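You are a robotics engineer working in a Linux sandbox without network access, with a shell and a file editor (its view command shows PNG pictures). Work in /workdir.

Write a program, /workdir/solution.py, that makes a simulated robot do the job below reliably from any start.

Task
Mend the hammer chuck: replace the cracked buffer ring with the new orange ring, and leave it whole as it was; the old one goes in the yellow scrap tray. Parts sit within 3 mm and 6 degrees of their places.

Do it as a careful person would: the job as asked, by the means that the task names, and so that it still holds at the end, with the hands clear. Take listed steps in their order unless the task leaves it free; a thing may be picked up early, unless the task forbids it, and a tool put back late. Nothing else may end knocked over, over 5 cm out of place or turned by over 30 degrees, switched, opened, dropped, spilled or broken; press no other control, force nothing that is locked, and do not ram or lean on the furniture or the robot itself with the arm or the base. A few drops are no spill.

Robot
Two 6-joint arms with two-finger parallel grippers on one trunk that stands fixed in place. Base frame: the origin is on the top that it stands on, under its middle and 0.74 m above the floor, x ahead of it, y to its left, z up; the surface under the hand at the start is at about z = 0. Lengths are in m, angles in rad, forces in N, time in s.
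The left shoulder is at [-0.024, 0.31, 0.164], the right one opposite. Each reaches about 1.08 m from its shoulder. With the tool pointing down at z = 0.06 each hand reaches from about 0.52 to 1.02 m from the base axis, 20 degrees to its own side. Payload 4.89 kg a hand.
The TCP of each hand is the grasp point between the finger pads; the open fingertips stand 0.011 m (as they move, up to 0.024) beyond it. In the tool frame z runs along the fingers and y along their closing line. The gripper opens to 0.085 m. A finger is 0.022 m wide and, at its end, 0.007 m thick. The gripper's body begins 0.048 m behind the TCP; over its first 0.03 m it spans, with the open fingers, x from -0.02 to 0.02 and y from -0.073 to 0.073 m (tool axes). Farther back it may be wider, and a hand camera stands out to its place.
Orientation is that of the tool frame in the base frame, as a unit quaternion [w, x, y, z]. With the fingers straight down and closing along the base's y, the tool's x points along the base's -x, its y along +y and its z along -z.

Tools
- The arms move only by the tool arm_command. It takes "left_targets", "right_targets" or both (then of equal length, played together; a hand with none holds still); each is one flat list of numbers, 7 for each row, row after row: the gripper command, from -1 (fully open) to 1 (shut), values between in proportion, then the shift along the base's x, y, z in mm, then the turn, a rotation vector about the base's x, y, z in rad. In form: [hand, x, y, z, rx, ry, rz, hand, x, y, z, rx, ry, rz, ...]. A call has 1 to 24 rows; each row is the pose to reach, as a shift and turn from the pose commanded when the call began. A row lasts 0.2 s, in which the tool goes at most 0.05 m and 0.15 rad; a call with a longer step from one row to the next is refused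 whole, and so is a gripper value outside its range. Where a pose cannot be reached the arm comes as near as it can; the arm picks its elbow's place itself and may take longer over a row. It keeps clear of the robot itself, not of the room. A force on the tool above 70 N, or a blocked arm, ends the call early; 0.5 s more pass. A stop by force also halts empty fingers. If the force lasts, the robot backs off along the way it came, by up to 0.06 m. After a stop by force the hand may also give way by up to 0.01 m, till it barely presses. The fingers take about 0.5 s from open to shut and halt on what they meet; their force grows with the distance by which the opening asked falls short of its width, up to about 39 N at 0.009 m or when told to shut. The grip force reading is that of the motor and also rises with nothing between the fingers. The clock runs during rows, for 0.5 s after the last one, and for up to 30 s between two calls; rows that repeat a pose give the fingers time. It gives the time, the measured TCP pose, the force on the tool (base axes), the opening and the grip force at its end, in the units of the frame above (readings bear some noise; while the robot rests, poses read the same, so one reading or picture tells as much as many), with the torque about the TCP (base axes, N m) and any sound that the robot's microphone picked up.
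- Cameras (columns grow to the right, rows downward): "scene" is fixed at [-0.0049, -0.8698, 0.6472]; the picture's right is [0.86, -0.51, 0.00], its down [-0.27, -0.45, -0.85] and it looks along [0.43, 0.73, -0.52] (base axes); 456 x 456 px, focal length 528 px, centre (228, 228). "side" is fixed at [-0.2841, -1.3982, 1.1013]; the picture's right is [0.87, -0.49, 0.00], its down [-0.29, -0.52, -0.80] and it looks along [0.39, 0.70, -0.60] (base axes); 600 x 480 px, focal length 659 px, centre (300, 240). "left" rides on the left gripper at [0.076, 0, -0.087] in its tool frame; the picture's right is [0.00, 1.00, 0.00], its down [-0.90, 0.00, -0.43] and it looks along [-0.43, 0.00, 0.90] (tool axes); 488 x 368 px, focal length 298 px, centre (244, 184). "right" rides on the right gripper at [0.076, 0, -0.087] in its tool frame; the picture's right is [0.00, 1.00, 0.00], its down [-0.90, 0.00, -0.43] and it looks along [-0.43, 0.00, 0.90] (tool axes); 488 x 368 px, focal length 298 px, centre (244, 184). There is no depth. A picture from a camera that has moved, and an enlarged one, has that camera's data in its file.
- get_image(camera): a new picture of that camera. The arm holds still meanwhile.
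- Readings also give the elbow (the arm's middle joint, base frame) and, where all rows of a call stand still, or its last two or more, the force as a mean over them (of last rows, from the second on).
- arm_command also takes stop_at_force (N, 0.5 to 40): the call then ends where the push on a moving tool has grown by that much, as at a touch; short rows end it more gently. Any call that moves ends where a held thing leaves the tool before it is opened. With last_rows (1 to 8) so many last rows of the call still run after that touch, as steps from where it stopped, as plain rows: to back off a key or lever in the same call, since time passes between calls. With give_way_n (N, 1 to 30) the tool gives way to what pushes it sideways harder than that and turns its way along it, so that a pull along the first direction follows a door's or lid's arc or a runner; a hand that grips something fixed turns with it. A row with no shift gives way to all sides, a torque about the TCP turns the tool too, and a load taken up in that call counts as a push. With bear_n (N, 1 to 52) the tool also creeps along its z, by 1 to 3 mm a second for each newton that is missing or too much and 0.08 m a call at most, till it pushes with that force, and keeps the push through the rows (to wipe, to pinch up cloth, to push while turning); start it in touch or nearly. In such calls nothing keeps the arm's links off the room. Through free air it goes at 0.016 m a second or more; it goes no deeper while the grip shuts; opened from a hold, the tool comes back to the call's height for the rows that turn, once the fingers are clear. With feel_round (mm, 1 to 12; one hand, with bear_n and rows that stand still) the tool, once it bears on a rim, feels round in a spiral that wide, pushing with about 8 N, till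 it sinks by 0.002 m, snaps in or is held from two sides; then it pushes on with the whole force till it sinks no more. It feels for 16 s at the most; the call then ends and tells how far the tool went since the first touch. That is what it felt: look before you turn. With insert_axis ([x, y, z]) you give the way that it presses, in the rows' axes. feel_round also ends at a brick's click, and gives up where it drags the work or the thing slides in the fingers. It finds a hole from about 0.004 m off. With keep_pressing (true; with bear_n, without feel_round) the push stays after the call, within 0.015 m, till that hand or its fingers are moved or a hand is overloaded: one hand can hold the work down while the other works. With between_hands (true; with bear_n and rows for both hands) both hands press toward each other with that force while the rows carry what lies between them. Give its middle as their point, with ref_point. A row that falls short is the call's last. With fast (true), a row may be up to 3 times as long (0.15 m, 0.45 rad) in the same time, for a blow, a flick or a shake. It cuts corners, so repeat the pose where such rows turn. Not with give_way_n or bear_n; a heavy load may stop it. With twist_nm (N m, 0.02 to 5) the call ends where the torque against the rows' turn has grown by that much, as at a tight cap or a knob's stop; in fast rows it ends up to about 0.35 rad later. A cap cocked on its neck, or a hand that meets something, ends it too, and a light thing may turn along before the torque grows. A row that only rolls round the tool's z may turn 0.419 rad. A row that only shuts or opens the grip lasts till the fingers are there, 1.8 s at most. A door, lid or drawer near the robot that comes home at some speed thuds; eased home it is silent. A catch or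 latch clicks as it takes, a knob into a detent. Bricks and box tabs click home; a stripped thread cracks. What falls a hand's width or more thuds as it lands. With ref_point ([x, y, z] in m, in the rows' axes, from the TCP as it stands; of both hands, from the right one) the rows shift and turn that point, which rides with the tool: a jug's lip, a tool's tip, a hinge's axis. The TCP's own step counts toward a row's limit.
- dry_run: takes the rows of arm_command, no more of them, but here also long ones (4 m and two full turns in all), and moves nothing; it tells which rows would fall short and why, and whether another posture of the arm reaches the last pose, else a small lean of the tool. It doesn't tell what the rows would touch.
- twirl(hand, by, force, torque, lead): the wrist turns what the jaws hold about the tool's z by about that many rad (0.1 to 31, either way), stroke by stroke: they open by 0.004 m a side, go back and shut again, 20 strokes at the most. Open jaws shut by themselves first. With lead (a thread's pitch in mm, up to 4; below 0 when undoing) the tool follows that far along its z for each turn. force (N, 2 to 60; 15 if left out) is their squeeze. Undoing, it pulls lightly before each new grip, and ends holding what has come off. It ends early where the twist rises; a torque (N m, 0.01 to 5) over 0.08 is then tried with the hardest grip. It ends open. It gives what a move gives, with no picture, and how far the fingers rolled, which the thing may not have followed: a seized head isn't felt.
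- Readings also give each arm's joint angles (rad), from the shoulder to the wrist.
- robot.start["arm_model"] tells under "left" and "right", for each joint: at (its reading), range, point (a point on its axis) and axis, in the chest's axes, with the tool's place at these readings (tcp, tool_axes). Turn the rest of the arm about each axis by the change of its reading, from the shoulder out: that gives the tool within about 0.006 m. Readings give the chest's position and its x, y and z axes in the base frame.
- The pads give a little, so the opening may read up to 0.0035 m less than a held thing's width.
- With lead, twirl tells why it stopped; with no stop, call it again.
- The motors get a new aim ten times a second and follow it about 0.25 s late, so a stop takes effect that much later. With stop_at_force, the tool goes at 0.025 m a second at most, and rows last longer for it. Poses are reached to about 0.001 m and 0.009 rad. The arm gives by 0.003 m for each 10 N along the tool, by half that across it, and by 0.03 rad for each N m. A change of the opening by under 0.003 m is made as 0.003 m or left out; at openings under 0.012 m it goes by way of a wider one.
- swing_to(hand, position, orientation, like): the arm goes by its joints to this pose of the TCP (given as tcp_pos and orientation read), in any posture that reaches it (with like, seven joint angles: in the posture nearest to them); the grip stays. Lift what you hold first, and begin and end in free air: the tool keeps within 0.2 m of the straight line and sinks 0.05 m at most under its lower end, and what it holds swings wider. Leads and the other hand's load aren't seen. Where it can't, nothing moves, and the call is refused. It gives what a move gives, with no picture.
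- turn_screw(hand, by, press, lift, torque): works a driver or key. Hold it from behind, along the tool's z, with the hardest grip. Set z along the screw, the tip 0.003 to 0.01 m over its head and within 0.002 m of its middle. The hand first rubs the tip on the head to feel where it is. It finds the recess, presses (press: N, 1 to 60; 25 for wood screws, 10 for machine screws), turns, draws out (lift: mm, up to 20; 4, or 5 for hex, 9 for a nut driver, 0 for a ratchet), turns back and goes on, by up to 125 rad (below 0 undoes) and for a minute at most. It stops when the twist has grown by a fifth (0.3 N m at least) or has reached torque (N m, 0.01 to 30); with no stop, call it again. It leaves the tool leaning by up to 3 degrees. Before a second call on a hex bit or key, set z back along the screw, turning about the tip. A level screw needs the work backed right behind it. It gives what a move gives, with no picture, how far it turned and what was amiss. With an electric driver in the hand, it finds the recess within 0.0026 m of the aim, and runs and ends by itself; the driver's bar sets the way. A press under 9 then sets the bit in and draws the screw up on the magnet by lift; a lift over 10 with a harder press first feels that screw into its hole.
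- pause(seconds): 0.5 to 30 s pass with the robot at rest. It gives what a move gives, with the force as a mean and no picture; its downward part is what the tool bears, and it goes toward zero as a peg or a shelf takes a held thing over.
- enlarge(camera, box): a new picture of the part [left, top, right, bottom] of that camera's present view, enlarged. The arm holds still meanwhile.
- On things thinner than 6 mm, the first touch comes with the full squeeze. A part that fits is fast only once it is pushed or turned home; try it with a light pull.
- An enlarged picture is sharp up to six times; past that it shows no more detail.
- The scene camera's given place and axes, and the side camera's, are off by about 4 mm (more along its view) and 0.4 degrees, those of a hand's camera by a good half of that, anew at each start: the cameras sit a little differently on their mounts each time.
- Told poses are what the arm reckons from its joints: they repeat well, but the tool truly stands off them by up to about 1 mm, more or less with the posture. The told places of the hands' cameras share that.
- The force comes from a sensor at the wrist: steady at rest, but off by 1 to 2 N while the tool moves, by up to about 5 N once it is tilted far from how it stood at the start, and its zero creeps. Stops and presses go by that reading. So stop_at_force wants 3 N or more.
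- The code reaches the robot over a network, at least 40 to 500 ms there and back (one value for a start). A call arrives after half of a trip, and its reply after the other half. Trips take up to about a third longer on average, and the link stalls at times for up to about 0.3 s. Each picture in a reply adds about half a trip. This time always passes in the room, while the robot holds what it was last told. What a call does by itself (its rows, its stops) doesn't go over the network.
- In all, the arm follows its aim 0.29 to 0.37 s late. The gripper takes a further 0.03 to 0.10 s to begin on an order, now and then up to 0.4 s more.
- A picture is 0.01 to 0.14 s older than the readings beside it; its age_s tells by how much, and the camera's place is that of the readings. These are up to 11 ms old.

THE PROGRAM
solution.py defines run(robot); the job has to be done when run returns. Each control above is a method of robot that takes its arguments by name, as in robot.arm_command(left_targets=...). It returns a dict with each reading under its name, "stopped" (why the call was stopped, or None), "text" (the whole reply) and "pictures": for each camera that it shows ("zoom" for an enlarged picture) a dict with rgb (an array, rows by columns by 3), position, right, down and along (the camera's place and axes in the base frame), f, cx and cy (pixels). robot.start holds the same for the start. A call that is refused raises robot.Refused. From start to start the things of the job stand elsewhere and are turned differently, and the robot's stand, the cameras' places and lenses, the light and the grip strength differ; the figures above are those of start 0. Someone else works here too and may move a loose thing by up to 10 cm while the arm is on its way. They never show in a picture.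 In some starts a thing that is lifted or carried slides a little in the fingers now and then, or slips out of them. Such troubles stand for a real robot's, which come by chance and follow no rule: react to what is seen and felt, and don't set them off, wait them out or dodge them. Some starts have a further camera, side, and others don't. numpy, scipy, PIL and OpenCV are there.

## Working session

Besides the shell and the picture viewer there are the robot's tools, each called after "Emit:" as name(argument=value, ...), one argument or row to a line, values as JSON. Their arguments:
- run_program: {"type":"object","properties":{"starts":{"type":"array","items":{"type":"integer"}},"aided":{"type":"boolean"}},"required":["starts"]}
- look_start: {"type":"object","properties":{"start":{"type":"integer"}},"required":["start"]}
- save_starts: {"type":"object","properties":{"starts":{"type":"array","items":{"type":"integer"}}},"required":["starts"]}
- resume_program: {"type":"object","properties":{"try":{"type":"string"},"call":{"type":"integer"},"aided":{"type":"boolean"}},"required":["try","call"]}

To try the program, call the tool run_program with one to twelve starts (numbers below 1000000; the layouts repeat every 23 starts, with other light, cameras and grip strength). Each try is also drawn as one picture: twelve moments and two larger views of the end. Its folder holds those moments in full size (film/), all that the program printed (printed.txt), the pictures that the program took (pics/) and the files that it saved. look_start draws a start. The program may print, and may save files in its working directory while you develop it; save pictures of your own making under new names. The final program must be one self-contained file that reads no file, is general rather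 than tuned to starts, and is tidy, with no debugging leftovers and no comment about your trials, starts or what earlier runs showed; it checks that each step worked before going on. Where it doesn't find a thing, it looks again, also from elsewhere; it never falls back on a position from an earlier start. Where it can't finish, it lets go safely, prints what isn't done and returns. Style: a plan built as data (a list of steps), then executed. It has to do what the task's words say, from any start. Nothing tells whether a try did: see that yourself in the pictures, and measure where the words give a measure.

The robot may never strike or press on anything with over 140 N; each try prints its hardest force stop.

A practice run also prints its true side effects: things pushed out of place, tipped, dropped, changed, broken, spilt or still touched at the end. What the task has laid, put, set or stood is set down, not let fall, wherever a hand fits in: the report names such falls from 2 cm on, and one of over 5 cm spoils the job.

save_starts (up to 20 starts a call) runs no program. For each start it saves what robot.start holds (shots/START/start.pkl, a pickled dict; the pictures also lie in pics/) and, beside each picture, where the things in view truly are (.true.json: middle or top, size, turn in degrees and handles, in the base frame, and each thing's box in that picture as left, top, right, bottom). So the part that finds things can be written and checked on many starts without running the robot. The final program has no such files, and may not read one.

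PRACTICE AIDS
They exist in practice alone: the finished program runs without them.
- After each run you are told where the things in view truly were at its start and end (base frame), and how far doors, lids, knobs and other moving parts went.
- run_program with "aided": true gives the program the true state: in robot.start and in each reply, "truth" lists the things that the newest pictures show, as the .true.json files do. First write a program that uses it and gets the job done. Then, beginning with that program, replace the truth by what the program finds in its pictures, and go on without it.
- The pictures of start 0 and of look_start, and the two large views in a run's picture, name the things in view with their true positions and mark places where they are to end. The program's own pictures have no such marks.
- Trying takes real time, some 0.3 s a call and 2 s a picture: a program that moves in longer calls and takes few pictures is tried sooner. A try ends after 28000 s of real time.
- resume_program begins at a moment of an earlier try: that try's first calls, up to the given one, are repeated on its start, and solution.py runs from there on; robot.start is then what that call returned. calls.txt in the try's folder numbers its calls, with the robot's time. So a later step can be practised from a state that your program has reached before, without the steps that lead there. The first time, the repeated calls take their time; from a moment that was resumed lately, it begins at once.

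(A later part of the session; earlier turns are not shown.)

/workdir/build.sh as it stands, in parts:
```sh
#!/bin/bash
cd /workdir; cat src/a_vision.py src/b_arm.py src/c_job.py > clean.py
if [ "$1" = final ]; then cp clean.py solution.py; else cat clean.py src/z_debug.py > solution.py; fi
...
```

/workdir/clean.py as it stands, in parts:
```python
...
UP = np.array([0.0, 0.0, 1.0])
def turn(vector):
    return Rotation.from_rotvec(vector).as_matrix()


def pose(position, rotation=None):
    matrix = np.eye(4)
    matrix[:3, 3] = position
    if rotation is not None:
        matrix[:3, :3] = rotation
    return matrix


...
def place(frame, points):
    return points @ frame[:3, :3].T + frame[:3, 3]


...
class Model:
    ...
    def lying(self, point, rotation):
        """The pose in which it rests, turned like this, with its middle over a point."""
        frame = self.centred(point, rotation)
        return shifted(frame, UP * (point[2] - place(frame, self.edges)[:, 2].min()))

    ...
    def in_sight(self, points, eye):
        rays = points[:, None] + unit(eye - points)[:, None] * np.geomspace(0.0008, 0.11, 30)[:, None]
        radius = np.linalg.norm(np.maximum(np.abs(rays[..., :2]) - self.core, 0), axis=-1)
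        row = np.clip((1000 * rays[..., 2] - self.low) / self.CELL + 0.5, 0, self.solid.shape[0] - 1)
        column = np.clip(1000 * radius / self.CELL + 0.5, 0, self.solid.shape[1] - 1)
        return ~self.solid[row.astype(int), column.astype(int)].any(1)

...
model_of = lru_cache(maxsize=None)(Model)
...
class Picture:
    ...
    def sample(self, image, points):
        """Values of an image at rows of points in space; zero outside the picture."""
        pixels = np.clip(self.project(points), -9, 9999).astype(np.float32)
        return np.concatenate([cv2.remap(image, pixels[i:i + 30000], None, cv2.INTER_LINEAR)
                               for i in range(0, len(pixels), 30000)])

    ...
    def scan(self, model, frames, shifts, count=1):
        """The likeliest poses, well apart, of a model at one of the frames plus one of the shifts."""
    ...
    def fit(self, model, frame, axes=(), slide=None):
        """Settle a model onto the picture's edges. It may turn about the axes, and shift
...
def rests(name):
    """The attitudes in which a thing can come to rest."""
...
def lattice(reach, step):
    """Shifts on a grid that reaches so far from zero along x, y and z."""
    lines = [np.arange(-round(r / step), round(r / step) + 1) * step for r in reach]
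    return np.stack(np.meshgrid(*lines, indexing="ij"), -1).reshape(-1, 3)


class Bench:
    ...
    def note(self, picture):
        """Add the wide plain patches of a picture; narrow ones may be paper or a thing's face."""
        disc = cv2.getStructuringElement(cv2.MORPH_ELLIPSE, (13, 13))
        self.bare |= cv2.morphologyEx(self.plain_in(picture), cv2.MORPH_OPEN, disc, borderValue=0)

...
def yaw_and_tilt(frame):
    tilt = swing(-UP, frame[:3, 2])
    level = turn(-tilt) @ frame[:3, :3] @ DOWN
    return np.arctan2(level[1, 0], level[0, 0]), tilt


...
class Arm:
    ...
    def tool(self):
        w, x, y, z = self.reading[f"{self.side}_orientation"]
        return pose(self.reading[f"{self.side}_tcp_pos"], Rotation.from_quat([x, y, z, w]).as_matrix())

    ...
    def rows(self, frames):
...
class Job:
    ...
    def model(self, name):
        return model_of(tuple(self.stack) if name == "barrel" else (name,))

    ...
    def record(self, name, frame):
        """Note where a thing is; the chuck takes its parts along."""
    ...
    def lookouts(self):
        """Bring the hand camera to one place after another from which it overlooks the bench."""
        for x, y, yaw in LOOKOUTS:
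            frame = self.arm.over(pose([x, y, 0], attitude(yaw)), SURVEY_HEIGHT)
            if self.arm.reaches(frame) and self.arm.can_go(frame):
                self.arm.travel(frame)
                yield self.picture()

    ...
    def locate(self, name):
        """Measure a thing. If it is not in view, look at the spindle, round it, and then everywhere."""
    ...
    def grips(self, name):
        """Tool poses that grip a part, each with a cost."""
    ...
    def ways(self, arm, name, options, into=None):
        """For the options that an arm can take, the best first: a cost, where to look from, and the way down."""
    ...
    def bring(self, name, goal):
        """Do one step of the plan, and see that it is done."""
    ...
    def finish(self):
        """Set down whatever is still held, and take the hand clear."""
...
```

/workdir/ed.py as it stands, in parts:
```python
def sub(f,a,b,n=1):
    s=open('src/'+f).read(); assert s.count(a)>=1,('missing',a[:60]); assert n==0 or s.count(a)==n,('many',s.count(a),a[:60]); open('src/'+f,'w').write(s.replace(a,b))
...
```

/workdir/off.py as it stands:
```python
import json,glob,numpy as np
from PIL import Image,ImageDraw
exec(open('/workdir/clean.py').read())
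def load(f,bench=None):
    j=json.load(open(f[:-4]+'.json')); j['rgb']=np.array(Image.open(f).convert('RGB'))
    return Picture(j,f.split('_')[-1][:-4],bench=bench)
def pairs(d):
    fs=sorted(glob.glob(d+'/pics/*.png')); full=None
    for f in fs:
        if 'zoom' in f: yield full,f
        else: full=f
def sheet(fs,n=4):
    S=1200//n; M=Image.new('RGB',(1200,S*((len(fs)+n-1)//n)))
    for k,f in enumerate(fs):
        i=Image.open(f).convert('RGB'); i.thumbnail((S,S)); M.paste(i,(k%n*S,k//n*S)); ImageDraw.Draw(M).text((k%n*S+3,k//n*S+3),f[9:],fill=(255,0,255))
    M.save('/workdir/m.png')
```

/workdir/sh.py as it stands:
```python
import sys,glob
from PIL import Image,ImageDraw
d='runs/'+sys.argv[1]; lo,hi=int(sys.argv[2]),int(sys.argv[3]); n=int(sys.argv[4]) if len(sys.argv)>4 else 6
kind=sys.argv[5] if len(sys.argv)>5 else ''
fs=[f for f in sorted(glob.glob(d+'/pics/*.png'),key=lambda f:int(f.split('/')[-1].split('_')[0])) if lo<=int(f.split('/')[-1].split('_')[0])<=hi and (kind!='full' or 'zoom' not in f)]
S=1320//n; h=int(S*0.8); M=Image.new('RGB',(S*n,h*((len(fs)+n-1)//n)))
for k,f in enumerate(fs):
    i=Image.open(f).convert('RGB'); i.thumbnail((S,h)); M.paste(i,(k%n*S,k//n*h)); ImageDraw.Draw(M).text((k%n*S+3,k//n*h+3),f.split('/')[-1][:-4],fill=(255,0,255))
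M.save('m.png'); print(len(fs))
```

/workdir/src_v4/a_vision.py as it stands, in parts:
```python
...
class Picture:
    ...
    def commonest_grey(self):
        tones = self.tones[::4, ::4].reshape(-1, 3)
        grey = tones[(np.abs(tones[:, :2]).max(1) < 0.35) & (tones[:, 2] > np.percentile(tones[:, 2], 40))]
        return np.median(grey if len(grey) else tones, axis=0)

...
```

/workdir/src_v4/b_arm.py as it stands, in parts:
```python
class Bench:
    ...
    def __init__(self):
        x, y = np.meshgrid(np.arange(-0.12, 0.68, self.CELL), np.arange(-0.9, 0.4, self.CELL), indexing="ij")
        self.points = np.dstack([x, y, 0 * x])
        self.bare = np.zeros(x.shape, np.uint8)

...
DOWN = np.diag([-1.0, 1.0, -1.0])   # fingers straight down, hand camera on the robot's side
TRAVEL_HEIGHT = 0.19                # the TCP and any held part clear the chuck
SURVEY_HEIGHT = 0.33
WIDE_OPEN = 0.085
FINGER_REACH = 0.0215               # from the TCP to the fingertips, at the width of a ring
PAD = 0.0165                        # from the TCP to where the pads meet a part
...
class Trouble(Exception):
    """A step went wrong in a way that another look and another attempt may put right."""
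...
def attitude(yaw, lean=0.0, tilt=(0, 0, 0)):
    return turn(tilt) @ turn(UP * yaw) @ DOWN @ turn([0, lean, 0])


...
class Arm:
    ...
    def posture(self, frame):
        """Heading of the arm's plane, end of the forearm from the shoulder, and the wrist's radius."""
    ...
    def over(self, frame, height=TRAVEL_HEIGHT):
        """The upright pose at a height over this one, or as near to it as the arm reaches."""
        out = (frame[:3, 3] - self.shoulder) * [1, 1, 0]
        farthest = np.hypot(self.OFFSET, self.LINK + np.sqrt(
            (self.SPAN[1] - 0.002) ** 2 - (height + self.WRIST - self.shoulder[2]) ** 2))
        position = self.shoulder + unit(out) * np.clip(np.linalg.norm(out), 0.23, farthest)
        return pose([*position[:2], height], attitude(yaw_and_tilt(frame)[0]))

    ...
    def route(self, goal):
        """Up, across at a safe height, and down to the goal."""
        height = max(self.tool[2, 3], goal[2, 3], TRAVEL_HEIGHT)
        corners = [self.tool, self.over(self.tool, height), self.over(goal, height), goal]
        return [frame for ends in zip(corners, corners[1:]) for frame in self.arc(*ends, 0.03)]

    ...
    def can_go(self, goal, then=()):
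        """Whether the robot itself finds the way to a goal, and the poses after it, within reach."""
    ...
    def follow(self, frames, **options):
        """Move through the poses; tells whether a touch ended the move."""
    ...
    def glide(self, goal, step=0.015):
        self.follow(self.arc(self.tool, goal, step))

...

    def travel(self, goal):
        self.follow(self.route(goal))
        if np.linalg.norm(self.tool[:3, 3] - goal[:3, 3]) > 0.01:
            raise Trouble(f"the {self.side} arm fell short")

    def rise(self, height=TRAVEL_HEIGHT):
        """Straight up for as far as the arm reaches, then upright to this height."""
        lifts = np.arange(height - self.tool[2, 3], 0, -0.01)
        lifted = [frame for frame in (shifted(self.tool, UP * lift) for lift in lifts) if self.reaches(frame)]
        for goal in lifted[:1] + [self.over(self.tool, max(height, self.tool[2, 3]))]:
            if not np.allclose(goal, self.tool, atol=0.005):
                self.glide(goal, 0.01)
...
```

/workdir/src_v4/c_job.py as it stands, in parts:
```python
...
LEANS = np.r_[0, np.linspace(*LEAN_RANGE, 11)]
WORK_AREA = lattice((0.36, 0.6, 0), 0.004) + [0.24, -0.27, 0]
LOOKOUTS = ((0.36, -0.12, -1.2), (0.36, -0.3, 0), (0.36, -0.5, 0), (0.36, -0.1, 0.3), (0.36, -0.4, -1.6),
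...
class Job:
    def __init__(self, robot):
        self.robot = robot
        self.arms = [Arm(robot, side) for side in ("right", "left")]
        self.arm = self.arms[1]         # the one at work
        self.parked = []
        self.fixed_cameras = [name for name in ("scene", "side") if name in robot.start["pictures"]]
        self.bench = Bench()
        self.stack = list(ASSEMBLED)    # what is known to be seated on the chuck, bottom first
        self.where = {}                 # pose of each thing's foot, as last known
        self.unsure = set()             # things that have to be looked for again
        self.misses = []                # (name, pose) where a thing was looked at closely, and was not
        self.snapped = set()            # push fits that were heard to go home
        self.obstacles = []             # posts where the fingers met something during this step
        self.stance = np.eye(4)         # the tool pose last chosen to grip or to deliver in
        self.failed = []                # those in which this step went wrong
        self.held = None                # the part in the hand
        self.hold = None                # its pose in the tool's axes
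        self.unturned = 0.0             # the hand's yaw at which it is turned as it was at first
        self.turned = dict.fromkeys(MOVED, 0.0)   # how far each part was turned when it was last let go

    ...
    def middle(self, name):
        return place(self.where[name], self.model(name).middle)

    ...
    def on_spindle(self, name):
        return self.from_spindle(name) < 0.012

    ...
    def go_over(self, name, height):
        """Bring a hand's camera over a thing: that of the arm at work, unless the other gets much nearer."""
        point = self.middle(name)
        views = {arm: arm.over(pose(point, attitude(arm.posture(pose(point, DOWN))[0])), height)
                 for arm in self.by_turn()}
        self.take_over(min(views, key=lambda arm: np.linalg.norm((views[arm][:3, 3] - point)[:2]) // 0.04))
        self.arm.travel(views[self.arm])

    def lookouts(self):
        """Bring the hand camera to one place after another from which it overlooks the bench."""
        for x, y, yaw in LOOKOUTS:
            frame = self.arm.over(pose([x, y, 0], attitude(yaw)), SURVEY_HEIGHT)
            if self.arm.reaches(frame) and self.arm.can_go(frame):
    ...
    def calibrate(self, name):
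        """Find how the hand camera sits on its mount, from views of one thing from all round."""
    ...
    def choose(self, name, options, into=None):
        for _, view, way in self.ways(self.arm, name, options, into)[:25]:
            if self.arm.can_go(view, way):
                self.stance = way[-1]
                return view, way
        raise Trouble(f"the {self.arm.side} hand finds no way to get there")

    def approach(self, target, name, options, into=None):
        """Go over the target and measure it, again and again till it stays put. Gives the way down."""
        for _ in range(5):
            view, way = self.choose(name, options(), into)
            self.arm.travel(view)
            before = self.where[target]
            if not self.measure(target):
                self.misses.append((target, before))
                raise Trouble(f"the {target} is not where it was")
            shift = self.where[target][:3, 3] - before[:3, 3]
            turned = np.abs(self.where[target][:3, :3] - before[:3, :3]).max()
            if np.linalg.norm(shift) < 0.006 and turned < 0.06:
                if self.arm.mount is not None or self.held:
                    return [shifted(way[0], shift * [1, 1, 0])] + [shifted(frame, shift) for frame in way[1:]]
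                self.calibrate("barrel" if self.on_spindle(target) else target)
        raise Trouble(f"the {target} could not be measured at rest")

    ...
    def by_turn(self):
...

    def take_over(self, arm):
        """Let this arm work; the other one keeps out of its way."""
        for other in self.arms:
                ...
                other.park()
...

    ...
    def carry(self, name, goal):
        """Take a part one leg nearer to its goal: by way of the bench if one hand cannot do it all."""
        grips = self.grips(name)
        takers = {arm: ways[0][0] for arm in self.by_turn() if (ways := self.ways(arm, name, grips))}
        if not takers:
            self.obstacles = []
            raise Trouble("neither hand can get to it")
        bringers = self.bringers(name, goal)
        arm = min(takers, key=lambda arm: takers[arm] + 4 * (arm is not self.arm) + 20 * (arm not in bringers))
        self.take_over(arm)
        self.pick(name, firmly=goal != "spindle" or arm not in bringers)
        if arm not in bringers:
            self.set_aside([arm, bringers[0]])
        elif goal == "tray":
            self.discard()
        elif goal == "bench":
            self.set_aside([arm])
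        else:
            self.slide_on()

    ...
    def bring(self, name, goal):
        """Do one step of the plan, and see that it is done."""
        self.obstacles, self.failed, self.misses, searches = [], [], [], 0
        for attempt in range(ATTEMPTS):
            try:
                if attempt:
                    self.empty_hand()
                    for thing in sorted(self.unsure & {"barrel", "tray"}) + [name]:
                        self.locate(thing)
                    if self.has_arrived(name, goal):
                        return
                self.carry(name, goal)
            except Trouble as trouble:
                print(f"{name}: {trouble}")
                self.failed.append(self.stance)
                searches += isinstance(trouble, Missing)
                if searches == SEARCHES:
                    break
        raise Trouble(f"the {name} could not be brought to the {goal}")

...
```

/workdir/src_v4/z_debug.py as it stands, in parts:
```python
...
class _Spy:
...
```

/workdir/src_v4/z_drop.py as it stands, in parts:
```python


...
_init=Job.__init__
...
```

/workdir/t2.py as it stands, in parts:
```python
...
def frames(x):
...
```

View /workdir/m.png

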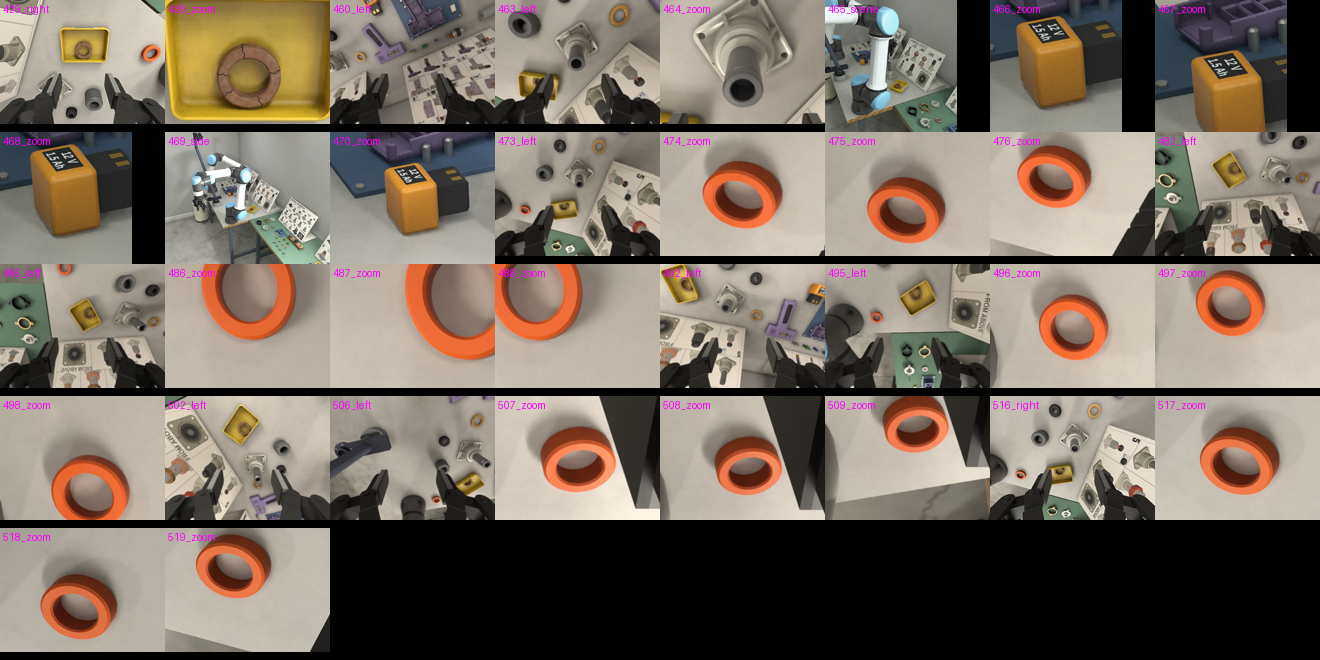

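```bash
cd /workdir && sed -n 430,475p runs/048_start82/calls.txt | awk '{printf "%s:%s:%s ", $1,$2,$4}'; ls shots | tr '\n' ' '; cat > exp4.py <<'E'
import pickle
def mkjob(robot,start,side):
    spy=_Spy(robot); now=robot.start
    spy.start=pickle.load(open('/workdir/shots/%d/start.pkl'%start,'rb'))
    job=Job(spy)
    for a in job.arms: a.reading=now
    job.arm=[a for a in job.arms if a.side==side][0]; job.parked=[a for a in job.arms if a is not job.arm]
    job.arm.opening=job.arm.width
    return job
def run(robot):
    job=mkjob(robot,82,'left')
    job.stack=['barrel']; job.record('barrel',pose([.378,-.146,0]))
    job.record('dust cap',pose([.274,-.072,0])); job.record('orange ring',pose([.199,-.407,0])); job.record('tray',pose([.375,-.33,0],turn(UP*np.radians(31))))
    job.record('grip sleeve',pose([.249,-.187,0])); job.record('stop ring',pose([.409,-.021,0])); job.record('cracked ring',pose([.369,-.315,0.004]))
    for a in job.arms: print(a.side,a.tool[:3,3],a.heading,a.headings,a.shoulder,robot.start[a.side+'_joint angles'])
    for c,view,way in job.ways(job.arm,'orange ring',job.grips('orange ring'))[:25:6]:
        route=job.arm.route(view); frames=route[::-(len(route)//16+1)][::-1]+way
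        print(round(c,1),[np.round(f[:3,3],2).tolist() for f in frames[8::2]],yaw_and_tilt(view)[0])
        print(robot.dry_run(**job.arm.rows(frames))['text'][:700])
E
./build.sh; cat clean.py src/z_debug.py exp4.py > solution.py
```

```text
430:673.1:enlarge 431:673.6:enlarge 432:675.2:enlarge 433:678.8:arm_command 434:680.0:arm_command 435:681.1:arm_command 436:681.3:dry_run 437:684.9:arm_command 438:685.0:get_image 439:686.0:dry_run 440:688.0:arm_command 441:688.2:get_image 442:689.3:enlarge 443:691.0:enlarge 444:692.5:enlarge 445:694.0:dry_run 446:697.2:arm_command 447:697.4:get_image 448:698.4:dry_run 449:703.0:arm_command 450:703.2:get_image 451:704.4:enlarge 452:704.9:enlarge 453:705.3:enlarge 454:706.9:dry_run 455:712.4:arm_command 456:714.1:arm_command 457:714.3:get_image 458:715.4:dry_run 459:720.8:arm_command 460:723.0:arm_command 461:723.1:get_image 462:724.2:enlarge 463:724.8:enlarge 464:725.3:enlarge 465:729.8:arm_command 466:730.0:dry_run 467:735.4:arm_command 468:740.8:arm_command 469:743.8:arm_command 470:743.9:get_image 471:745.0:enlarge 472:745.5:enlarge 473:747.1:enlarge 474:747.6:dry_run 475:751.2:arm_command 0 1 10 11 12 13 14 15 16 17 18 19 2 20 21 22 3 4 5 6 68 7 8 9 1451 solution.py
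```

Emit:
save_starts(
  starts=[82,74],
)

```text
shots/82: start.pkl, pics/000_scene.true.json, pics/000_right.true.json, pics/000_left.true.json, pics/000_side.true.json
shots/74: start.pkl, pics/000_scene.true.json, pics/000_right.true.json, pics/000_left.true.json, pics/000_side.true.json
```

Emit:
resume_program(
  try="048_start82",
  call=390,
)

```text
start 82: the program ran to its end; ended at 648 s after 4 calls; force stops 0; side effects: none; picture: runs/050_start82/film.png
truly, at the start (base frame, m): hammer nose barrel middle [0.377, -0.146, 0.064], turned -107.0 degrees; orange ring middle [0.199, -0.407, 0.007], turned -154.0 degrees; grey grip sleeve middle [0.377, -0.146, 0.083], turned -107.0 degrees; black dust cap middle [0.377, -0.146, 0.12], turned -107.0 degrees; scrap tray top [0.375, -0.33, 0.004], turned 31.0 degrees; hammer chuck leaflet middle [0.598, -0.246, 0.133], turned -85.0 degrees; gearbox end cover middle [0.503, -0.6, 0.008], turned -90.0 degrees; short bronze ring gear middle [0.416, -0.6, 0.007], turned -90.0 degrees; upper drill shell middle [0.392, 0.118, 0.012], turned -90.0 degrees; large ball bearing middle [0.426, -0.73, 0.005], turned -90.0 degrees; mixer gearbox leaflet middle [0.648, -0.845, 0.133], turned -90.0 degrees; tall black ring gear middle [0.326, -0.6, 0.01], turned -90.0 degrees; gearbox housing middle [0.336, -0.72, 0.038], turned -90.0 degrees; grey terminal block middle [0.491, 0.215, 0.015], turned -90.0 degrees
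truly, at the end (base frame, m): hammer nose barrel middle [0.378, -0.146, 0.064], turned -107.0 degrees; orange ring middle [0.199, -0.407, 0.007], turned -154.0 degrees; grey grip sleeve middle [0.249, -0.187, 0.025], turned -108.0 degrees; black dust cap middle [0.274, -0.072, 0.012], turned -107.0 degrees; cracked buffer ring middle [0.369, -0.315, 0.011], turned -65.0 degrees; scrap tray top [0.375, -0.33, 0.004], turned 31.0 degrees; green control board middle [0.491, 0.275, 0.016], turned -90.0 degrees; grey terminal block middle [0.491, 0.215, 0.015], turned -90.0 degrees; lower drill shell middle [0.337, 0.316, 0.018], turned -90.0 degrees; cordless drill leaflet middle [0.637, 0.345, 0.133], turned -90.0 degrees; upper drill shell middle [0.392, 0.118, 0.012], turned -90.0 degrees; drill battery middle [0.259, 0.165, 0.024], turned -90.0 degrees; drill motor middle [0.494, 0.41, 0.018], turned -90.0 degrees
right [-0.3001 -0.6891  0.4   ] -2.803 (-2.9, 2.9) [ 0.0599 -0.4202  0.164 ] [-2.803, -0.14, 0.0, 1.564, 1.426, 1.571, -0.302]
left [0.42   0.2458 0.3601] -0.112 (-2.9, 2.9) [0.0599 0.4198 0.164 ] [0.112, -0.269, 0.0, 1.766, 1.492, 1.574, -0.34]
6.4 [[0.26, -0.29, 0.36], [0.2, -0.38, 0.28], [0.2, -0.41, 0.19], [0.2, -0.41, 0.02]] -2.617993877991494
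left hand would fall short: row 10, 11, 12, 13, 14, 15 (row 10: the arm would meet the other arm; short by 0.019 m and 0.052 rad; another posture of the arm reaches the last pose)
7.5 [[0.26, -0.29, 0.36], [0.19, -0.38, 0.28], [0.2, -0.41, 0.19], [0.2, -0.41, 0.02]] -2.617993877991494
left hand would fall short: row 10, 11, 12, 13, 14, 15 (row 10: the arm would meet the other arm; short by 0.021 m and 0.052 rad; another posture of the arm reaches the last pose)
8.6 [[0.25, -0.3, 0.36], [0.19, -0.38, 0.28], [0.2, -0.41, 0.19], [0.2, -0.41, 0.02]] 2.3561944901923475
left hand would fall short: row 10, 11, 12, 13, 14, 15 (row 10: the arm would meet the other arm; short by 0.02 m and 0.087 rad; no clear posture reaches the last pose from here; it does with the tool turned by [-0.367, 0.367, 0.0] rad about the base axes)
10.6 [[0.24, -0.31, 0.36], [0.2, -0.38, 0.26], [0.2, -0.41, 0.19], [0.2, -0.41, 0.02]] 2.6179938779914975
left hand would fall short: row 10, 11, 12, 13, 14, 15 (row 10: the arm would meet the other arm; short by 0.024 m and 0.087 rad; another posture of the arm reaches the last pose)
```

```bash
cd /workdir && python3 sh.py 048_start74 60 175 8 full; ls runs/048_start74/pics/*.png | wc -l
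```

```text
16
492
```

View /workdir/m.png

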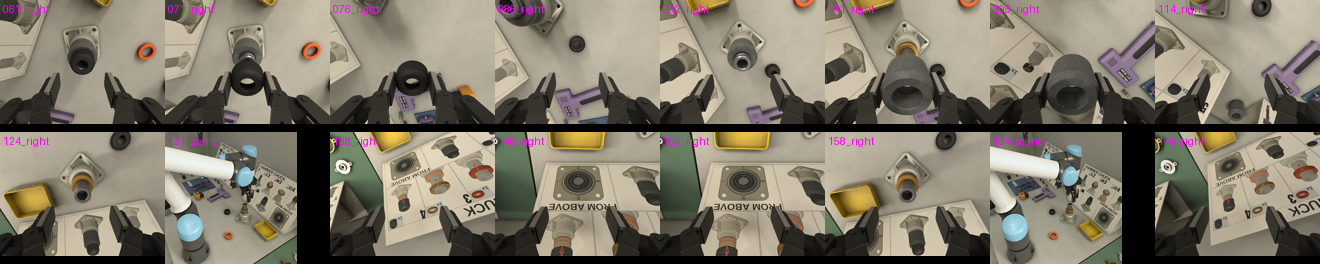

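```bash
cd /workdir && ls -d runs/*_start13 runs/*_start36 runs/*_start59; f=$(ls -d runs/*_start59 | tail -1); grep -v "^fit\|enlarge\|get_image" $f/log.txt | awk '/^bring \[.cracked/{p=1} p{print}' | cut -c1-200 | head -32; python3 - <<'E'
import pickle
for s in (13,82):
    st=pickle.load(open('shots/%d/start.pkl'%s,'rb')); print(st['arm_model']['right']['range'],st['arm_model']['right']['point'][0],st['chest position'])
E
```

```text
runs/009_start13
runs/032_start13
runs/040_start59
bring ['cracked ring', 'tray'] (None, 'left') 3.2s
take_over [] (None, 'left') 0.0s
   #153 t255 l (374.8 -329.2 190.1) F [0.1, 0.0, 0.0] w62.6 gf0.1   
choose ['orange ring'] (197.7 -413.9 23.9) yaw -2.88 tilt (-2.2 8.3 0.0) 0.1s
   #155 t260 l (197.8 -413.9 189.9) F [-0.1, 0.2, 0.2] w62.6 gf0.2   
spot ['orange ring'] True (199.8 -406.8 7.0) az1.00 ERR(0.8 0.2 0.0) tilt0 1 0.2s
choose ['orange ring'] (202.0 -405.5 23.9) yaw -2.62 tilt (-4.3 7.4 0.0) 0.1s
   #159 t263 l (202.4 -405.7 190.4) F [-0.1, -0.1, 0.0] w62.6 gf0.0   
spot ['orange ring'] True (199.7 -406.6 7.0) az1.00 ERR(0.7 0.4 0.0) tilt0 1 0.2s
   #162 t270 l (201.6 -405.2 73.4) F [0.0, 0.9, 0.8] w62.6 gf0.1 {'stop_at_force': 7}  
spot ['orange ring'] True (199.5 -407.4 7.0) az1.00 ERR(0.5 -0.4 0.0) tilt0 1 0.2s
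   #165 t272 l (202.0 -406.1 73.8) F [0.0, 0.0, 0.1] w62.6 gf0.1   
   #166 t276 l (201.2 -406.0 24.1) F [0.0, 0.3, 0.2] w62.6 gf0.0 {'stop_at_force': 7}  
   #167 t278 l (201.1 -406.2 24.6) F [0.2, 1.3, 1.2] w42.5 gf2.9   
   #168 t282 l (201.2 -406.0 189.2) F [0.1, 0.5, -0.1] w42.5 gf3.0   
   #169 t284 l (201.1 -406.6 190.4) F [-0.5, 0.3, 0.5] w42.5 gf3.0   
look_in_hand [] orange ring hold (1.7 0.9 24.4) lean -8.5 w42.5 ERR(0.4 1.4 0.1) tilt8 0.7s
pick ['orange ring'] (None, 'left') 1.8s
look_in_hand [] orange ring hold (1.7 0.9 24.3) lean -8.6 w42.5 ERR(0.3 1.3 -0.1) tilt8 0.7s
slide_on [] TROUBLE it sits badly in the fingers
   #174 t288 l (201.4 -406.5 190.3) F [-0.2, 0.1, 0.3] w42.5 gf3.4   
   #175 t290 l (201.3 -406.5 189.9) F [-0.3, 0.1, 0.1] w28.9 gf31.5   
look_in_hand [] orange ring hold (1.5 0.8 27.3) lean -8.7 w28.9 ERR(0.8 0.5 0.4) tilt8 0.7s
choose ['orange ring'] (216.9 -138.0 27.2) yaw -2.61 tilt (-4.4 7.5 0.0) 0.0s
   #179 t295 l (174.0 -162.9 190.3) F [-0.7, 0.2, 0.4] w28.9 gf31.5   
confirm [] True 0.0s
   #181 t297 l (216.4 -137.9 190.3) F [-0.1, 0.0, -0.1] w28.9 gf31.6   
   #182 t302 l (217.3 -138.3 76.6) F [-0.2, 0.2, 0.3] w28.9 gf31.1 {'stop_at_force': 8}  
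   #183 t307 l (217.0 -137.9 27.0) F [0.0, 0.1, 1.4] w28.9 gf31.7 {'stop_at_force': 4} stopped in row 21 (left hand): the force on the tool changed by as much as was asked; the  
   #184 t309 l (217.0 -137.8 27.0) F [0.0, 0.5, 1.2] w59.5 gf0.2   
   #185 t314 l (217.1 -137.3 190.1) F [0.2, 0.4, -0.1] w59.5 gf0.0   
   #186 t315 l (216.7 -138.5 190.1) F [0.0, 0.5, 0.2] w59.5 gf0.0   
[[-2.96706, 2.96706], [-1.65806, 1.95477], [0.0, 0.0], [0.03491, 2.86234], [-1.15192, 4.76475], [-2.96706, 2.96706], [-3.05433, 3.05433]] [0.06, -0.42, 0.0] [0.0, -0.0, 0.1638]
[[-2.96706, 2.96706], [-1.65806, 1.95477], [0.0, 0.0], [0.03491, 2.86234], [-1.15192, 4.76475], [-2.96706, 2.96706], [-3.05433, 3.05433]] [0.06, -0.42, 0.0] [-0.0001, -0.0002, 0.164]ls: cannot access 'runs/*_start36': No such file or directory
```

```bash
cd /workdir && python3 sh.py 048_start74 101 123 4; sed -n 84,106p runs/048_start74/calls.txt | awk '{printf "%s:%s:%s ", $1,$2,$4}'; python3 - <<'E'
import json,glob
for n in (101,105,114,124):
    j=json.load(open(glob.glob('runs/048_start74/pics/%d_*.json'%n)[0])); print(n,[round(x,3) for x in j['position']],[round(x,2) for x in j['along']])
E
```

```text
8
84:131.3:dry_run 85:134.2:arm_command 86:134.4:get_image 87:136.4:arm_command 88:138.7:arm_command 89:140.6:arm_command 90:141.8:arm_command 91:143.2:arm_command 92:145.0:arm_command 93:145.3:get_image 94:145.6:enlarge 95:155.3:enlarge 96:166.2:enlarge 97:176.3:enlarge 98:190.6:arm_command 99:190.8:get_image 100:191.3:enlarge 101:196.9:enlarge 102:208.4:enlarge 103:219.6:enlarge 104:227.8:get_image 105:238.2:enlarge 106:250.0:enlarge 101 [0.41, -0.43, 0.278] [0.11, 0.41, -0.9]
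105 [0.446, -0.243, 0.278] [0.31, 0.3, -0.9]
114 [0.412, -0.279, 0.278] [0.31, 0.3, -0.9]
124 [0.355, -0.343, 0.278] [0.42, -0.08, -0.9]
```

View /workdir/m.png

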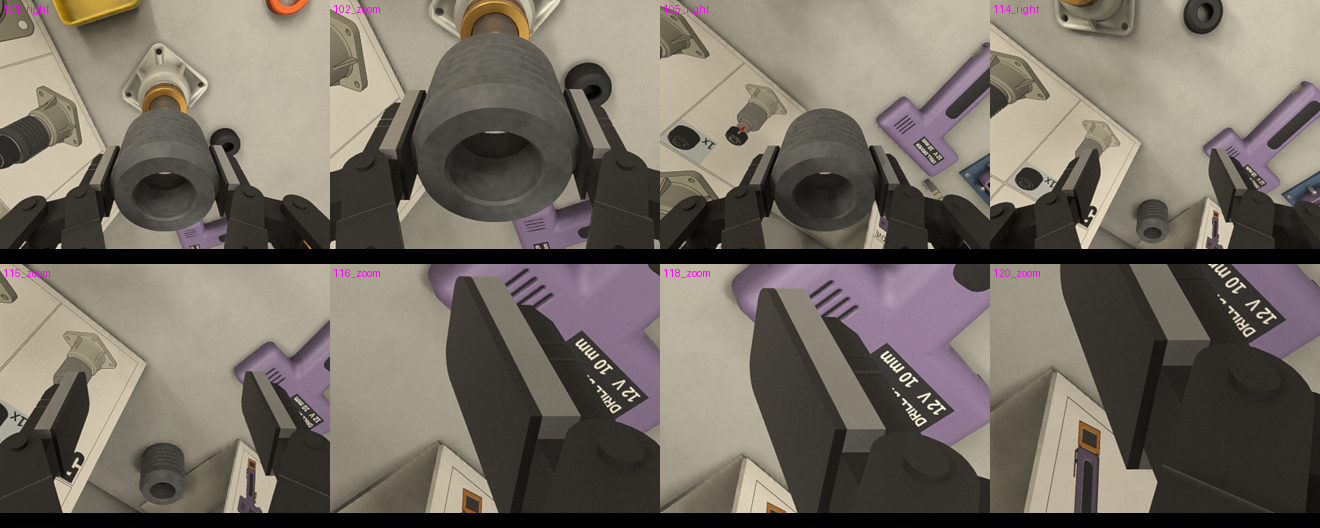

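```bash
cd /workdir && cat > e51.py <<'E'
from off import *
d='runs/048_start82/pics/'
name='cracked ring'; model=model_of((name,))
shifts=lattice((0.024,0.024,0),0.0015)
for full,z in ((175,176),(204,205),(208,209),(220,221),(237,238),(248,249),(252,253),(276,277),(302,303),(318,319),(332,333),(347,348),(362,363),(386,387),(401,402)):
    P=load(d+'%d_right.png'%full); Z=load(d+'%d_zoom.png'%z,P.bench)
    floor=np.array([0.552,-0.61,0])
    f=Z.scan(model,[model.lying(floor,r) for r in rests(name)],shifts)
    if not f: print(full,np.round(P.bench,2),'none'); continue
    b=Z.fit(model,f[0],() if abs(f[0][2,2])>0.9 else [UP])
    m=place(b.frame,model.middle)
    skin=model.skins[name]; seen=skin[model.in_sight(skin,place(np.linalg.inv(b.frame),Z.frame[:3,3]))]
    t=np.median(Z.sample(Z.tones.astype(np.float32),place(b.frame,seen)[None])[0],0)
    print(full,'bench',np.round(P.bench,2),'shape %.2f col %.2f'%(b.shape,b.colour),np.round(1000*m,1),'az %.2f'%b.frame[2,2],'tone',np.round(t,2),'rel',np.round(t-P.bench,2))
E
python3 e51.py
```

```text
175 bench [ 0.02 -0.1   5.02] shape 0.84 col 0.68 [ 552.2 -612.6   22.1] az 0.00 tone [ 0.22 -0.3   3.53] rel [ 0.2  -0.21 -1.49]
204 bench [ 0.02 -0.1   5.15] shape 0.84 col 0.60 [ 552.1 -612.6   22.2] az 0.00 tone [ 0.23 -0.3   3.53] rel [ 0.22 -0.2  -1.62]
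208 [-0.19 -0.17  4.9 ] none
220 [-0.19 -0.17  4.79] none
237 bench [-0.19 -0.17  4.92] shape 0.17 col 0.09 [ 561.1 -600.5   37.3] az 0.00 tone [-0.06 -0.21  4.29] rel [ 0.13 -0.04 -0.63]
248 bench [ 0.03 -0.09  5.15] shape 0.70 col 0.96 [ 554.1 -608.6   22.5] az 0.00 tone [ 0.25 -0.27  4.41] rel [ 0.22 -0.18 -0.75]
252 [-0.19 -0.17  5.03] none
276 [-0.19 -0.17  5.03] none
302 bench [-0.19 -0.17  4.8 ] shape -0.04 col 0.05 [ 545.4 -624.6   27.4] az 0.00 tone [ 0.   -0.18  4.73] rel [ 0.19 -0.01 -0.08]
318 bench [-0.19 -0.17  4.92] shape 0.22 col 0.14 [ 556.4 -604.1   29.8] az 0.00 tone [ 0.23 -0.27  4.22] rel [ 0.42 -0.11 -0.71]
332 bench [-0.19 -0.17  4.91] shape 0.00 col 0.05 [ 543.1 -626.7   24.9] az 0.00 tone [-0.12 -0.18  4.8 ] rel [ 0.07 -0.01 -0.11]
347 [-0.19 -0.17  4.89] none
362 [-0.19 -0.17  5.01] none
386 bench [-0.18 -0.17  4.99] shape 0.20 col 0.11 [ 565.3 -606.3    7.3] az 1.00 tone [ 0.26 -0.28  4.48] rel [ 0.45 -0.11 -0.52]
401 bench [ 0.03 -0.09  5.09] shape 0.82 col 0.93 [ 554.9 -608.2   23.1] az 0.00 tone [ 0.26 -0.29  4.25] rel [ 0.23 -0.2  -0.85]
```

```bash
cd /workdir && cat > e52.py <<'E'
from off import *
rows=[]
for d in sorted(glob.glob('runs/04[038]_*')+glob.glob('runs/03[2-9]_*')):
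    for cam in ('left','right','scene','side'):
        fs=[f for f in sorted(glob.glob(d+'/pics/*_%s.png'%cam)) if cam in('scene','side') or not f.split('/')[-1].startswith('000')][:12:2]
        if len(fs)>=(3 if cam in('left','right') else 1):
            b=np.array([load(f).bench for f in fs]); rows.append((cam,d,np.median(b,0),np.ptp(b,axis=0)))
for cams in (('left','right'),('scene',),('side',)):
    m=np.array([r[2] for r in rows if r[0] in cams]); p=np.array([r[3] for r in rows if r[0] in cams])
    print(cams,len(m),'rg',np.round([m[:,0].min(),m[:,0].max()],2),'bg',np.round([m[:,1].min(),m[:,1].max()],2),'sum',np.round(np.percentile(m[:,0]+m[:,1],[0,5,50,95,100]),2),'diff',np.round(np.percentile(m[:,0]-m[:,1],[0,5,50,95,100]),2),'ptp',np.round(np.percentile(p,[50,100],axis=0),2).tolist())
E
python3 e52.py
```

```text
('left', 'right') 71 rg [-0.05  0.07] bg [-0.15 -0.01] sum [-0.11 -0.09 -0.06 -0.03 -0.02] diff [-0.03 -0.    0.11  0.19  0.22] ptp [[0.0, 0.01, 0.14], [0.22, 0.09, 0.51]]
('scene',) 59 rg [-0.08  0.08] bg [-0.16  0.01] sum [-0.11 -0.1  -0.06 -0.04 -0.02] diff [-0.09 -0.01  0.09  0.19  0.23] ptp [[0.0, 0.0, 0.0], [0.0, 0.0, 0.11]]
('side',) 59 rg [-0.03  0.09] bg [-0.16 -0.03] sum [-0.09 -0.09 -0.06 -0.03 -0.02] diff [0.02 0.04 0.1  0.21 0.24] ptp [[0.0, 0.0, 0.0], [0.01, 0.02, 0.15]]
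```

```bash
cd /workdir && cat ed.py && cat > p1.py <<'E'
from ed import *
A,B,C='src/a_vision.py','src/b_arm.py','src/c_job.py'
sub(A,'''        grey = tones[(np.abs(tones[:, :2]).max(1) < 0.35) & (tones[:, 2] > np.percentile(tones[:, 2], 40))]
''','''        neutral = (np.abs(tones[:, :2]).max(1) < 0.35) & (np.abs(tones[:, :2].sum(1)) < 0.2)   # warm or cool, not green
        grey = tones[neutral & (tones[:, 2] > np.percentile(tones[:, 2], 40))]
''')
sub(B,'np.arange(-0.12, 0.68, self.CELL)','np.arange(-0.12, 0.72, self.CELL)')
sub(B,'''SURVEY_HEIGHT = 0.33
''','''SURVEY_HEIGHT = 0.33
BACK = 0.5                          # beyond this x, the leaflets and the wall may be near
''')
sub(B,'''        """Up, across at a safe height, and down to the goal."""
        height = max(self.tool[2, 3], goal[2, 3], TRAVEL_HEIGHT)
        corners = [self.tool, self.over(self.tool, height), self.over(goal, height), goal]
''','''        """Up, across at a safe height, and down to the goal."""
        height = max(goal[2, 3], TRAVEL_HEIGHT)
        corners = [self.tool, self.over(self.tool, max(self.tool[2, 3], height)), self.over(goal, height), goal]
''')
sub(B,'''    def travel(self, goal):
        self.follow(self.route(goal))
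''','''    def travel(self, goal):
        """Take the route to a goal. At the back of the bench the hand feels its way, and turns back from a touch."""
        route = self.route(goal)
        far = [index for index, frame in enumerate(route) if frame[0, 3] > BACK] or [len(route)]
        self.follow(route[:far[0]])
        entry = self.tool
        if self.follow(route[far[0]:far[-1] + 1], stop_at_force=10):
            self.glide(entry)
            raise Trouble("the hand met something on its way")
        self.follow(route[far[-1] + 1:])
''')
sub(C,'WORK_AREA = lattice((0.36, 0.6, 0), 0.004) + [0.24, -0.27, 0]','WORK_AREA = lattice((0.4, 0.6, 0), 0.004) + [0.28, -0.27, 0]')
sub(C,'''        """Bring a hand's camera over a thing: that of the arm at work, unless the other gets much nearer."""
        point = self.middle(name)
        views = {arm: arm.over(pose(point, attitude(arm.posture(pose(point, DOWN))[0])), height)
                 for arm in self.by_turn()}
        self.take_over(min(views, key=lambda arm: np.linalg.norm((views[arm][:3, 3] - point)[:2]) // 0.04))
        self.arm.travel(views[self.arm])
''','''        """Bring a hand's camera over a thing: that of the arm at work, unless the other gets much nearer."""
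        point = self.middle(name)
        station = np.minimum(point, [BACK, np.inf, np.inf])
        views = {arm: arm.over(pose(station, attitude(arm.posture(pose(station, DOWN))[0])), height)
                 for arm in self.by_turn()}
        for arm in sorted(views, key=lambda arm: np.linalg.norm((views[arm][:3, 3] - point)[:2]) // 0.04):
            self.take_over(arm)
            if arm.can_go(views[arm]):
                return arm.travel(views[arm])
        raise Trouble(f"neither hand can get over the {name}")
''')
sub(C,'''        self.failed = []                # those in which this step went wrong
''','''        self.failed = []                # those in which this step went wrong
        self.balked = []                # arms that found no way during this step
''')
sub(C,'''        raise Trouble(f"the {self.arm.side} hand finds no way to get there")
''','''        if self.held is None:
            self.balked.append(self.arm)
        raise Trouble(f"the {self.arm.side} hand finds no way to get there")
''')
sub(C,'''        arm = min(takers, key=lambda arm: takers[arm] + 4 * (arm is not self.arm) + 20 * (arm not in bringers))
''','''        arm = min(takers, key=lambda arm: takers[arm] + 4 * (arm is not self.arm) + 20 * (arm not in bringers)
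                  + 30 * self.balked.count(arm))
''')
sub(C,'''        self.obstacles, self.failed, self.misses, searches = [], [], [], 0
''','''        self.obstacles, self.failed, self.balked, self.misses, searches = [], [], [], [], 0
''')
sub(C,'''                self.calibrate("barrel" if self.on_spindle(target) else target)
''','''                self.calibrate("barrel" if self.on_spindle(target) or self.middle(target)[0] > BACK else target)
''')
E
python3 p1.py && ./build.sh && python3 e51.py && cat src/z_drop.py
```

```text
def sub(f,a,b,n=1):
    s=open('src/'+f).read(); assert s.count(a)>=1,('missing',a[:60]); assert n==0 or s.count(a)==n,('many',s.count(a),a[:60]); open('src/'+f,'w').write(s.replace(a,b))
def between(f,a,b,new):
    s=open('src/'+f).read(); i=s.index(a); j=s.index(b,i+1); open('src/'+f,'w').write(s[:i]+new+s[j:])Traceback (most recent call last):
  File "/workdir/p1.py", line 3, in <module>
    sub(A,'''        grey = tones[(np.abs(tones[:, :2]).max(1) < 0.35) & (tones[:, 2] > np.percentile(tones[:, 2], 40))]
    ~~~^^^^^^^^^^^^^^^^^^^^^^^^^^^^^^^^^^^^^^^^^^^^^^^^^^^^^^^^^^^^^^^^^^^^^^^^^^^^^^^^^^^^^^^^^^^^^^^^^^^^^^^^^^^^^^^^^
    ''','''        neutral = (np.abs(tones[:, :2]).max(1) < 0.35) & (np.abs(tones[:, :2].sum(1)) < 0.2)   # warm or cool, not green
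    ^^^^^^^^^^^^^^^^^^^^^^^^^^^^^^^^^^^^^^^^^^^^^^^^^^^^^^^^^^^^^^^^^^^^^^^^^^^^^^^^^^^^^^^^^^^^^^^^^^^^^^^^^^^^^^^^^^^^^^^^^^^^^^^
            grey = tones[neutral & (tones[:, 2] > np.percentile(tones[:, 2], 40))]
            ^^^^^^^^^^^^^^^^^^^^^^^^^^^^^^^^^^^^^^^^^^^^^^^^^^^^^^^^^^^^^^^^^^^^^^
    ''')
    ^^^^
  File "/workdir/ed.py", line 2, in sub
    s=open('src/'+f).read(); assert s.count(a)>=1,('missing',a[:60]); assert n==0 or s.count(a)==n,('many',s.count(a),a[:60]); open('src/'+f,'w').write(s.replace(a,b))
      ~~~~^^^^^^^^^^
FileNotFoundError: [Errno 2] No such file or directory: 'src/src/a_vision.py'
```

```bash
cd /workdir && sed -i "s|A,B,C='src/a_vision.py','src/b_arm.py','src/c_job.py'|A,B,C='a_vision.py','b_arm.py','c_job.py'|" p1.py && python3 p1.py && ./build.sh && python3 e51.py && cat src/z_drop.py; awk 'length>120 {print FILENAME": "FNR}' src/[abc]*.py
```

```text
1469 solution.py
175 bench [ 0.03 -0.08  5.19] shape 0.84 col 0.53 [ 552.2 -612.6   22.1] az 0.00 tone [ 0.22 -0.3   3.53] rel [ 0.19 -0.22 -1.66]
204 bench [ 0.03 -0.08  5.32] shape 0.84 col 0.49 [ 552.1 -612.6   22.2] az 0.00 tone [ 0.23 -0.3   3.53] rel [ 0.2  -0.22 -1.79]
208 bench [ 0.04 -0.09  4.96] shape 0.85 col 0.65 [ 552.2 -612.5   22. ] az 0.00 tone [ 0.25 -0.31  3.44] rel [ 0.21 -0.22 -1.52]
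220 bench [ 0.04 -0.1   4.52] shape 0.90 col 0.70 [ 551.2 -613.    22.7] az 0.00 tone [ 0.25 -0.3   3.51] rel [ 0.21 -0.2  -1.01]
237 bench [ 0.04 -0.09  4.98] shape 0.84 col 0.68 [ 552.3 -612.6   22.1] az 0.00 tone [ 0.25 -0.3   3.52] rel [ 0.21 -0.21 -1.46]
248 bench [ 0.04 -0.08  5.31] shape 0.70 col 0.95 [ 554.1 -608.6   22.5] az 0.00 tone [ 0.25 -0.27  4.41] rel [ 0.21 -0.19 -0.9 ]
252 bench [ 0.03 -0.08  5.28] shape 0.70 col 0.93 [ 553.1 -609.1   22.3] az 0.00 tone [ 0.24 -0.26  4.42] rel [ 0.2  -0.18 -0.86]
276 bench [ 0.03 -0.08  5.28] shape 0.71 col 0.95 [ 553.  -609.2   22.4] az 0.00 tone [ 0.24 -0.26  4.41] rel [ 0.2  -0.18 -0.87]
302 bench [ 0.03 -0.1   4.61] shape 0.90 col 0.67 [ 551.1 -613.    22.5] az 0.00 tone [ 0.25 -0.29  3.43] rel [ 0.22 -0.19 -1.18]
318 bench [ 0.04 -0.09  5.01] shape 0.84 col 0.65 [ 552.2 -612.4   22. ] az 0.00 tone [ 0.24 -0.3   3.52] rel [ 0.2  -0.21 -1.49]
332 bench [ 0.03 -0.1   4.67] shape 0.91 col 0.66 [ 551.1 -613.    22.6] az 0.00 tone [ 0.25 -0.29  3.51] rel [ 0.21 -0.19 -1.16]
347 bench [ 0.04 -0.09  4.98] shape 0.83 col 0.62 [ 552.3 -612.6   22. ] az 0.00 tone [ 0.25 -0.31  3.47] rel [ 0.21 -0.22 -1.51]
362 bench [ 0.03 -0.08  5.26] shape 0.71 col 0.95 [ 552.9 -609.4   22.3] az 0.00 tone [ 0.24 -0.27  4.35] rel [ 0.2  -0.18 -0.9 ]
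386 bench [ 0.03 -0.09  5.26] shape 0.77 col 0.92 [ 554.1 -608.6   22.4] az 0.00 tone [ 0.26 -0.29  4.36] rel [ 0.22 -0.2  -0.9 ]
401 bench [ 0.03 -0.08  5.3 ] shape 0.82 col 0.88 [ 554.9 -608.2   23.1] az 0.00 tone [ 0.26 -0.29  4.25] rel [ 0.23 -0.21 -1.06]


# ======== development only: drop parts on the way
_rng=np.random.default_rng(); _J=[]; _DROPS={}
_init=Job.__init__
def _i(s,r): _init(s,r); _J.append(s)
Job.__init__=_i
_travel=Arm.travel
def _t(arm,goal):
    job=_J[0]
    if job.held and arm is job.arm and _DROPS.get(job.held,0)<DROPMAX.get(job.held,1) and _rng.random()<0.6:
        route=arm.route(goal)
        if len(route)>6:
            _DROPS[job.held]=_DROPS.get(job.held,0)+1
            k=int(_rng.integers(3,len(route)-1)); lean=_rng.choice([0,0.5,1.0])
            arm.follow(route[:k])
            if lean: arm.glide(pose(arm.tool[:3,3],attitude(yaw_and_tilt(arm.tool)[0],lean)))
            _log('DROP',job.held,_f(arm.tool[:3,3]),lean)
            arm.opening=WIDE_OPEN; arm.follow(arm.arc(arm.tool,shifted(arm.tool,unit(_rng.normal(size=3)*[1,1,0])*0.04),0.012))
            raise Slipped('dropped by the harness')
    return _travel(arm,goal)
Arm.travel=_t
DROPMAX={'dust cap':2,'grip sleeve':2}
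```

```bash
cd /workdir && cat > exp4.py <<'E'
import pickle
def mkjob(robot,start,side):
    spy=_Spy(robot); now=robot.start
    spy.start=pickle.load(open('/workdir/shots/%d/start.pkl'%start,'rb'))
    job=Job(spy)
    for a in job.arms: a.reading=now
    job.arm=[a for a in job.arms if a.side==side][0]; job.parked=[a for a in job.arms if a is not job.arm]
    job.arm.opening=job.arm.width
    return job
def run(robot):
    if robot.start['clock']>500:
        job=mkjob(robot,82,'left')
        job.stack=['barrel']; job.record('barrel',pose([.378,-.146,0]))
        job.record('dust cap',pose([.274,-.072,0])); job.record('orange ring',pose([.199,-.407,0])); job.record('tray',pose([.375,-.33,0],turn(UP*np.radians(31))))
        job.record('grip sleeve',pose([.249,-.187,0])); job.record('stop ring',pose([.409,-.021,0])); job.record('cracked ring',pose([.369,-.315,0.004]))
        for f in __import__('glob').glob('/workdir/runs/048_start82/pics/0[12]*_left.png'):
            import json; from PIL import Image
            j=json.load(open(f[:-4]+'.json')); j['rgb']=np.array(Image.open(f).convert('RGB')); job.bench.note(Picture(j))
        steps=[('orange ring','spindle')]
    else:
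        job=mkjob(robot,74,'right')
        job.stack=['barrel','cracked ring','stop ring']; job.record('barrel',pose([.429,-.356,0]))
        job.record('dust cap',pose([.36,-.25,0])); job.record('orange ring',pose([.261,-.429,0])); job.record('tray',pose([.471,-.52,0],turn(UP*np.radians(-90))))
        job.record('grip sleeve',pose([.466,-.226,0.1]))
        list(islice(job.lookouts(),3)); job.calibrate('barrel')
        job.arm.travel(pose([.466,-.226,.19],attitude(0.77))); job.locate('grip sleeve')
        steps=[('grip sleeve','bench'),('grip sleeve','spindle')]
    try:
        for s in steps: job.bring(*s)
    except Trouble as t: print('STOP',t)
    job.finish(); print(job.robot.n,job.robot.clock)
E
cat clean.py src/z_debug.py exp4.py > solution.py
```

```text
(no output)
```

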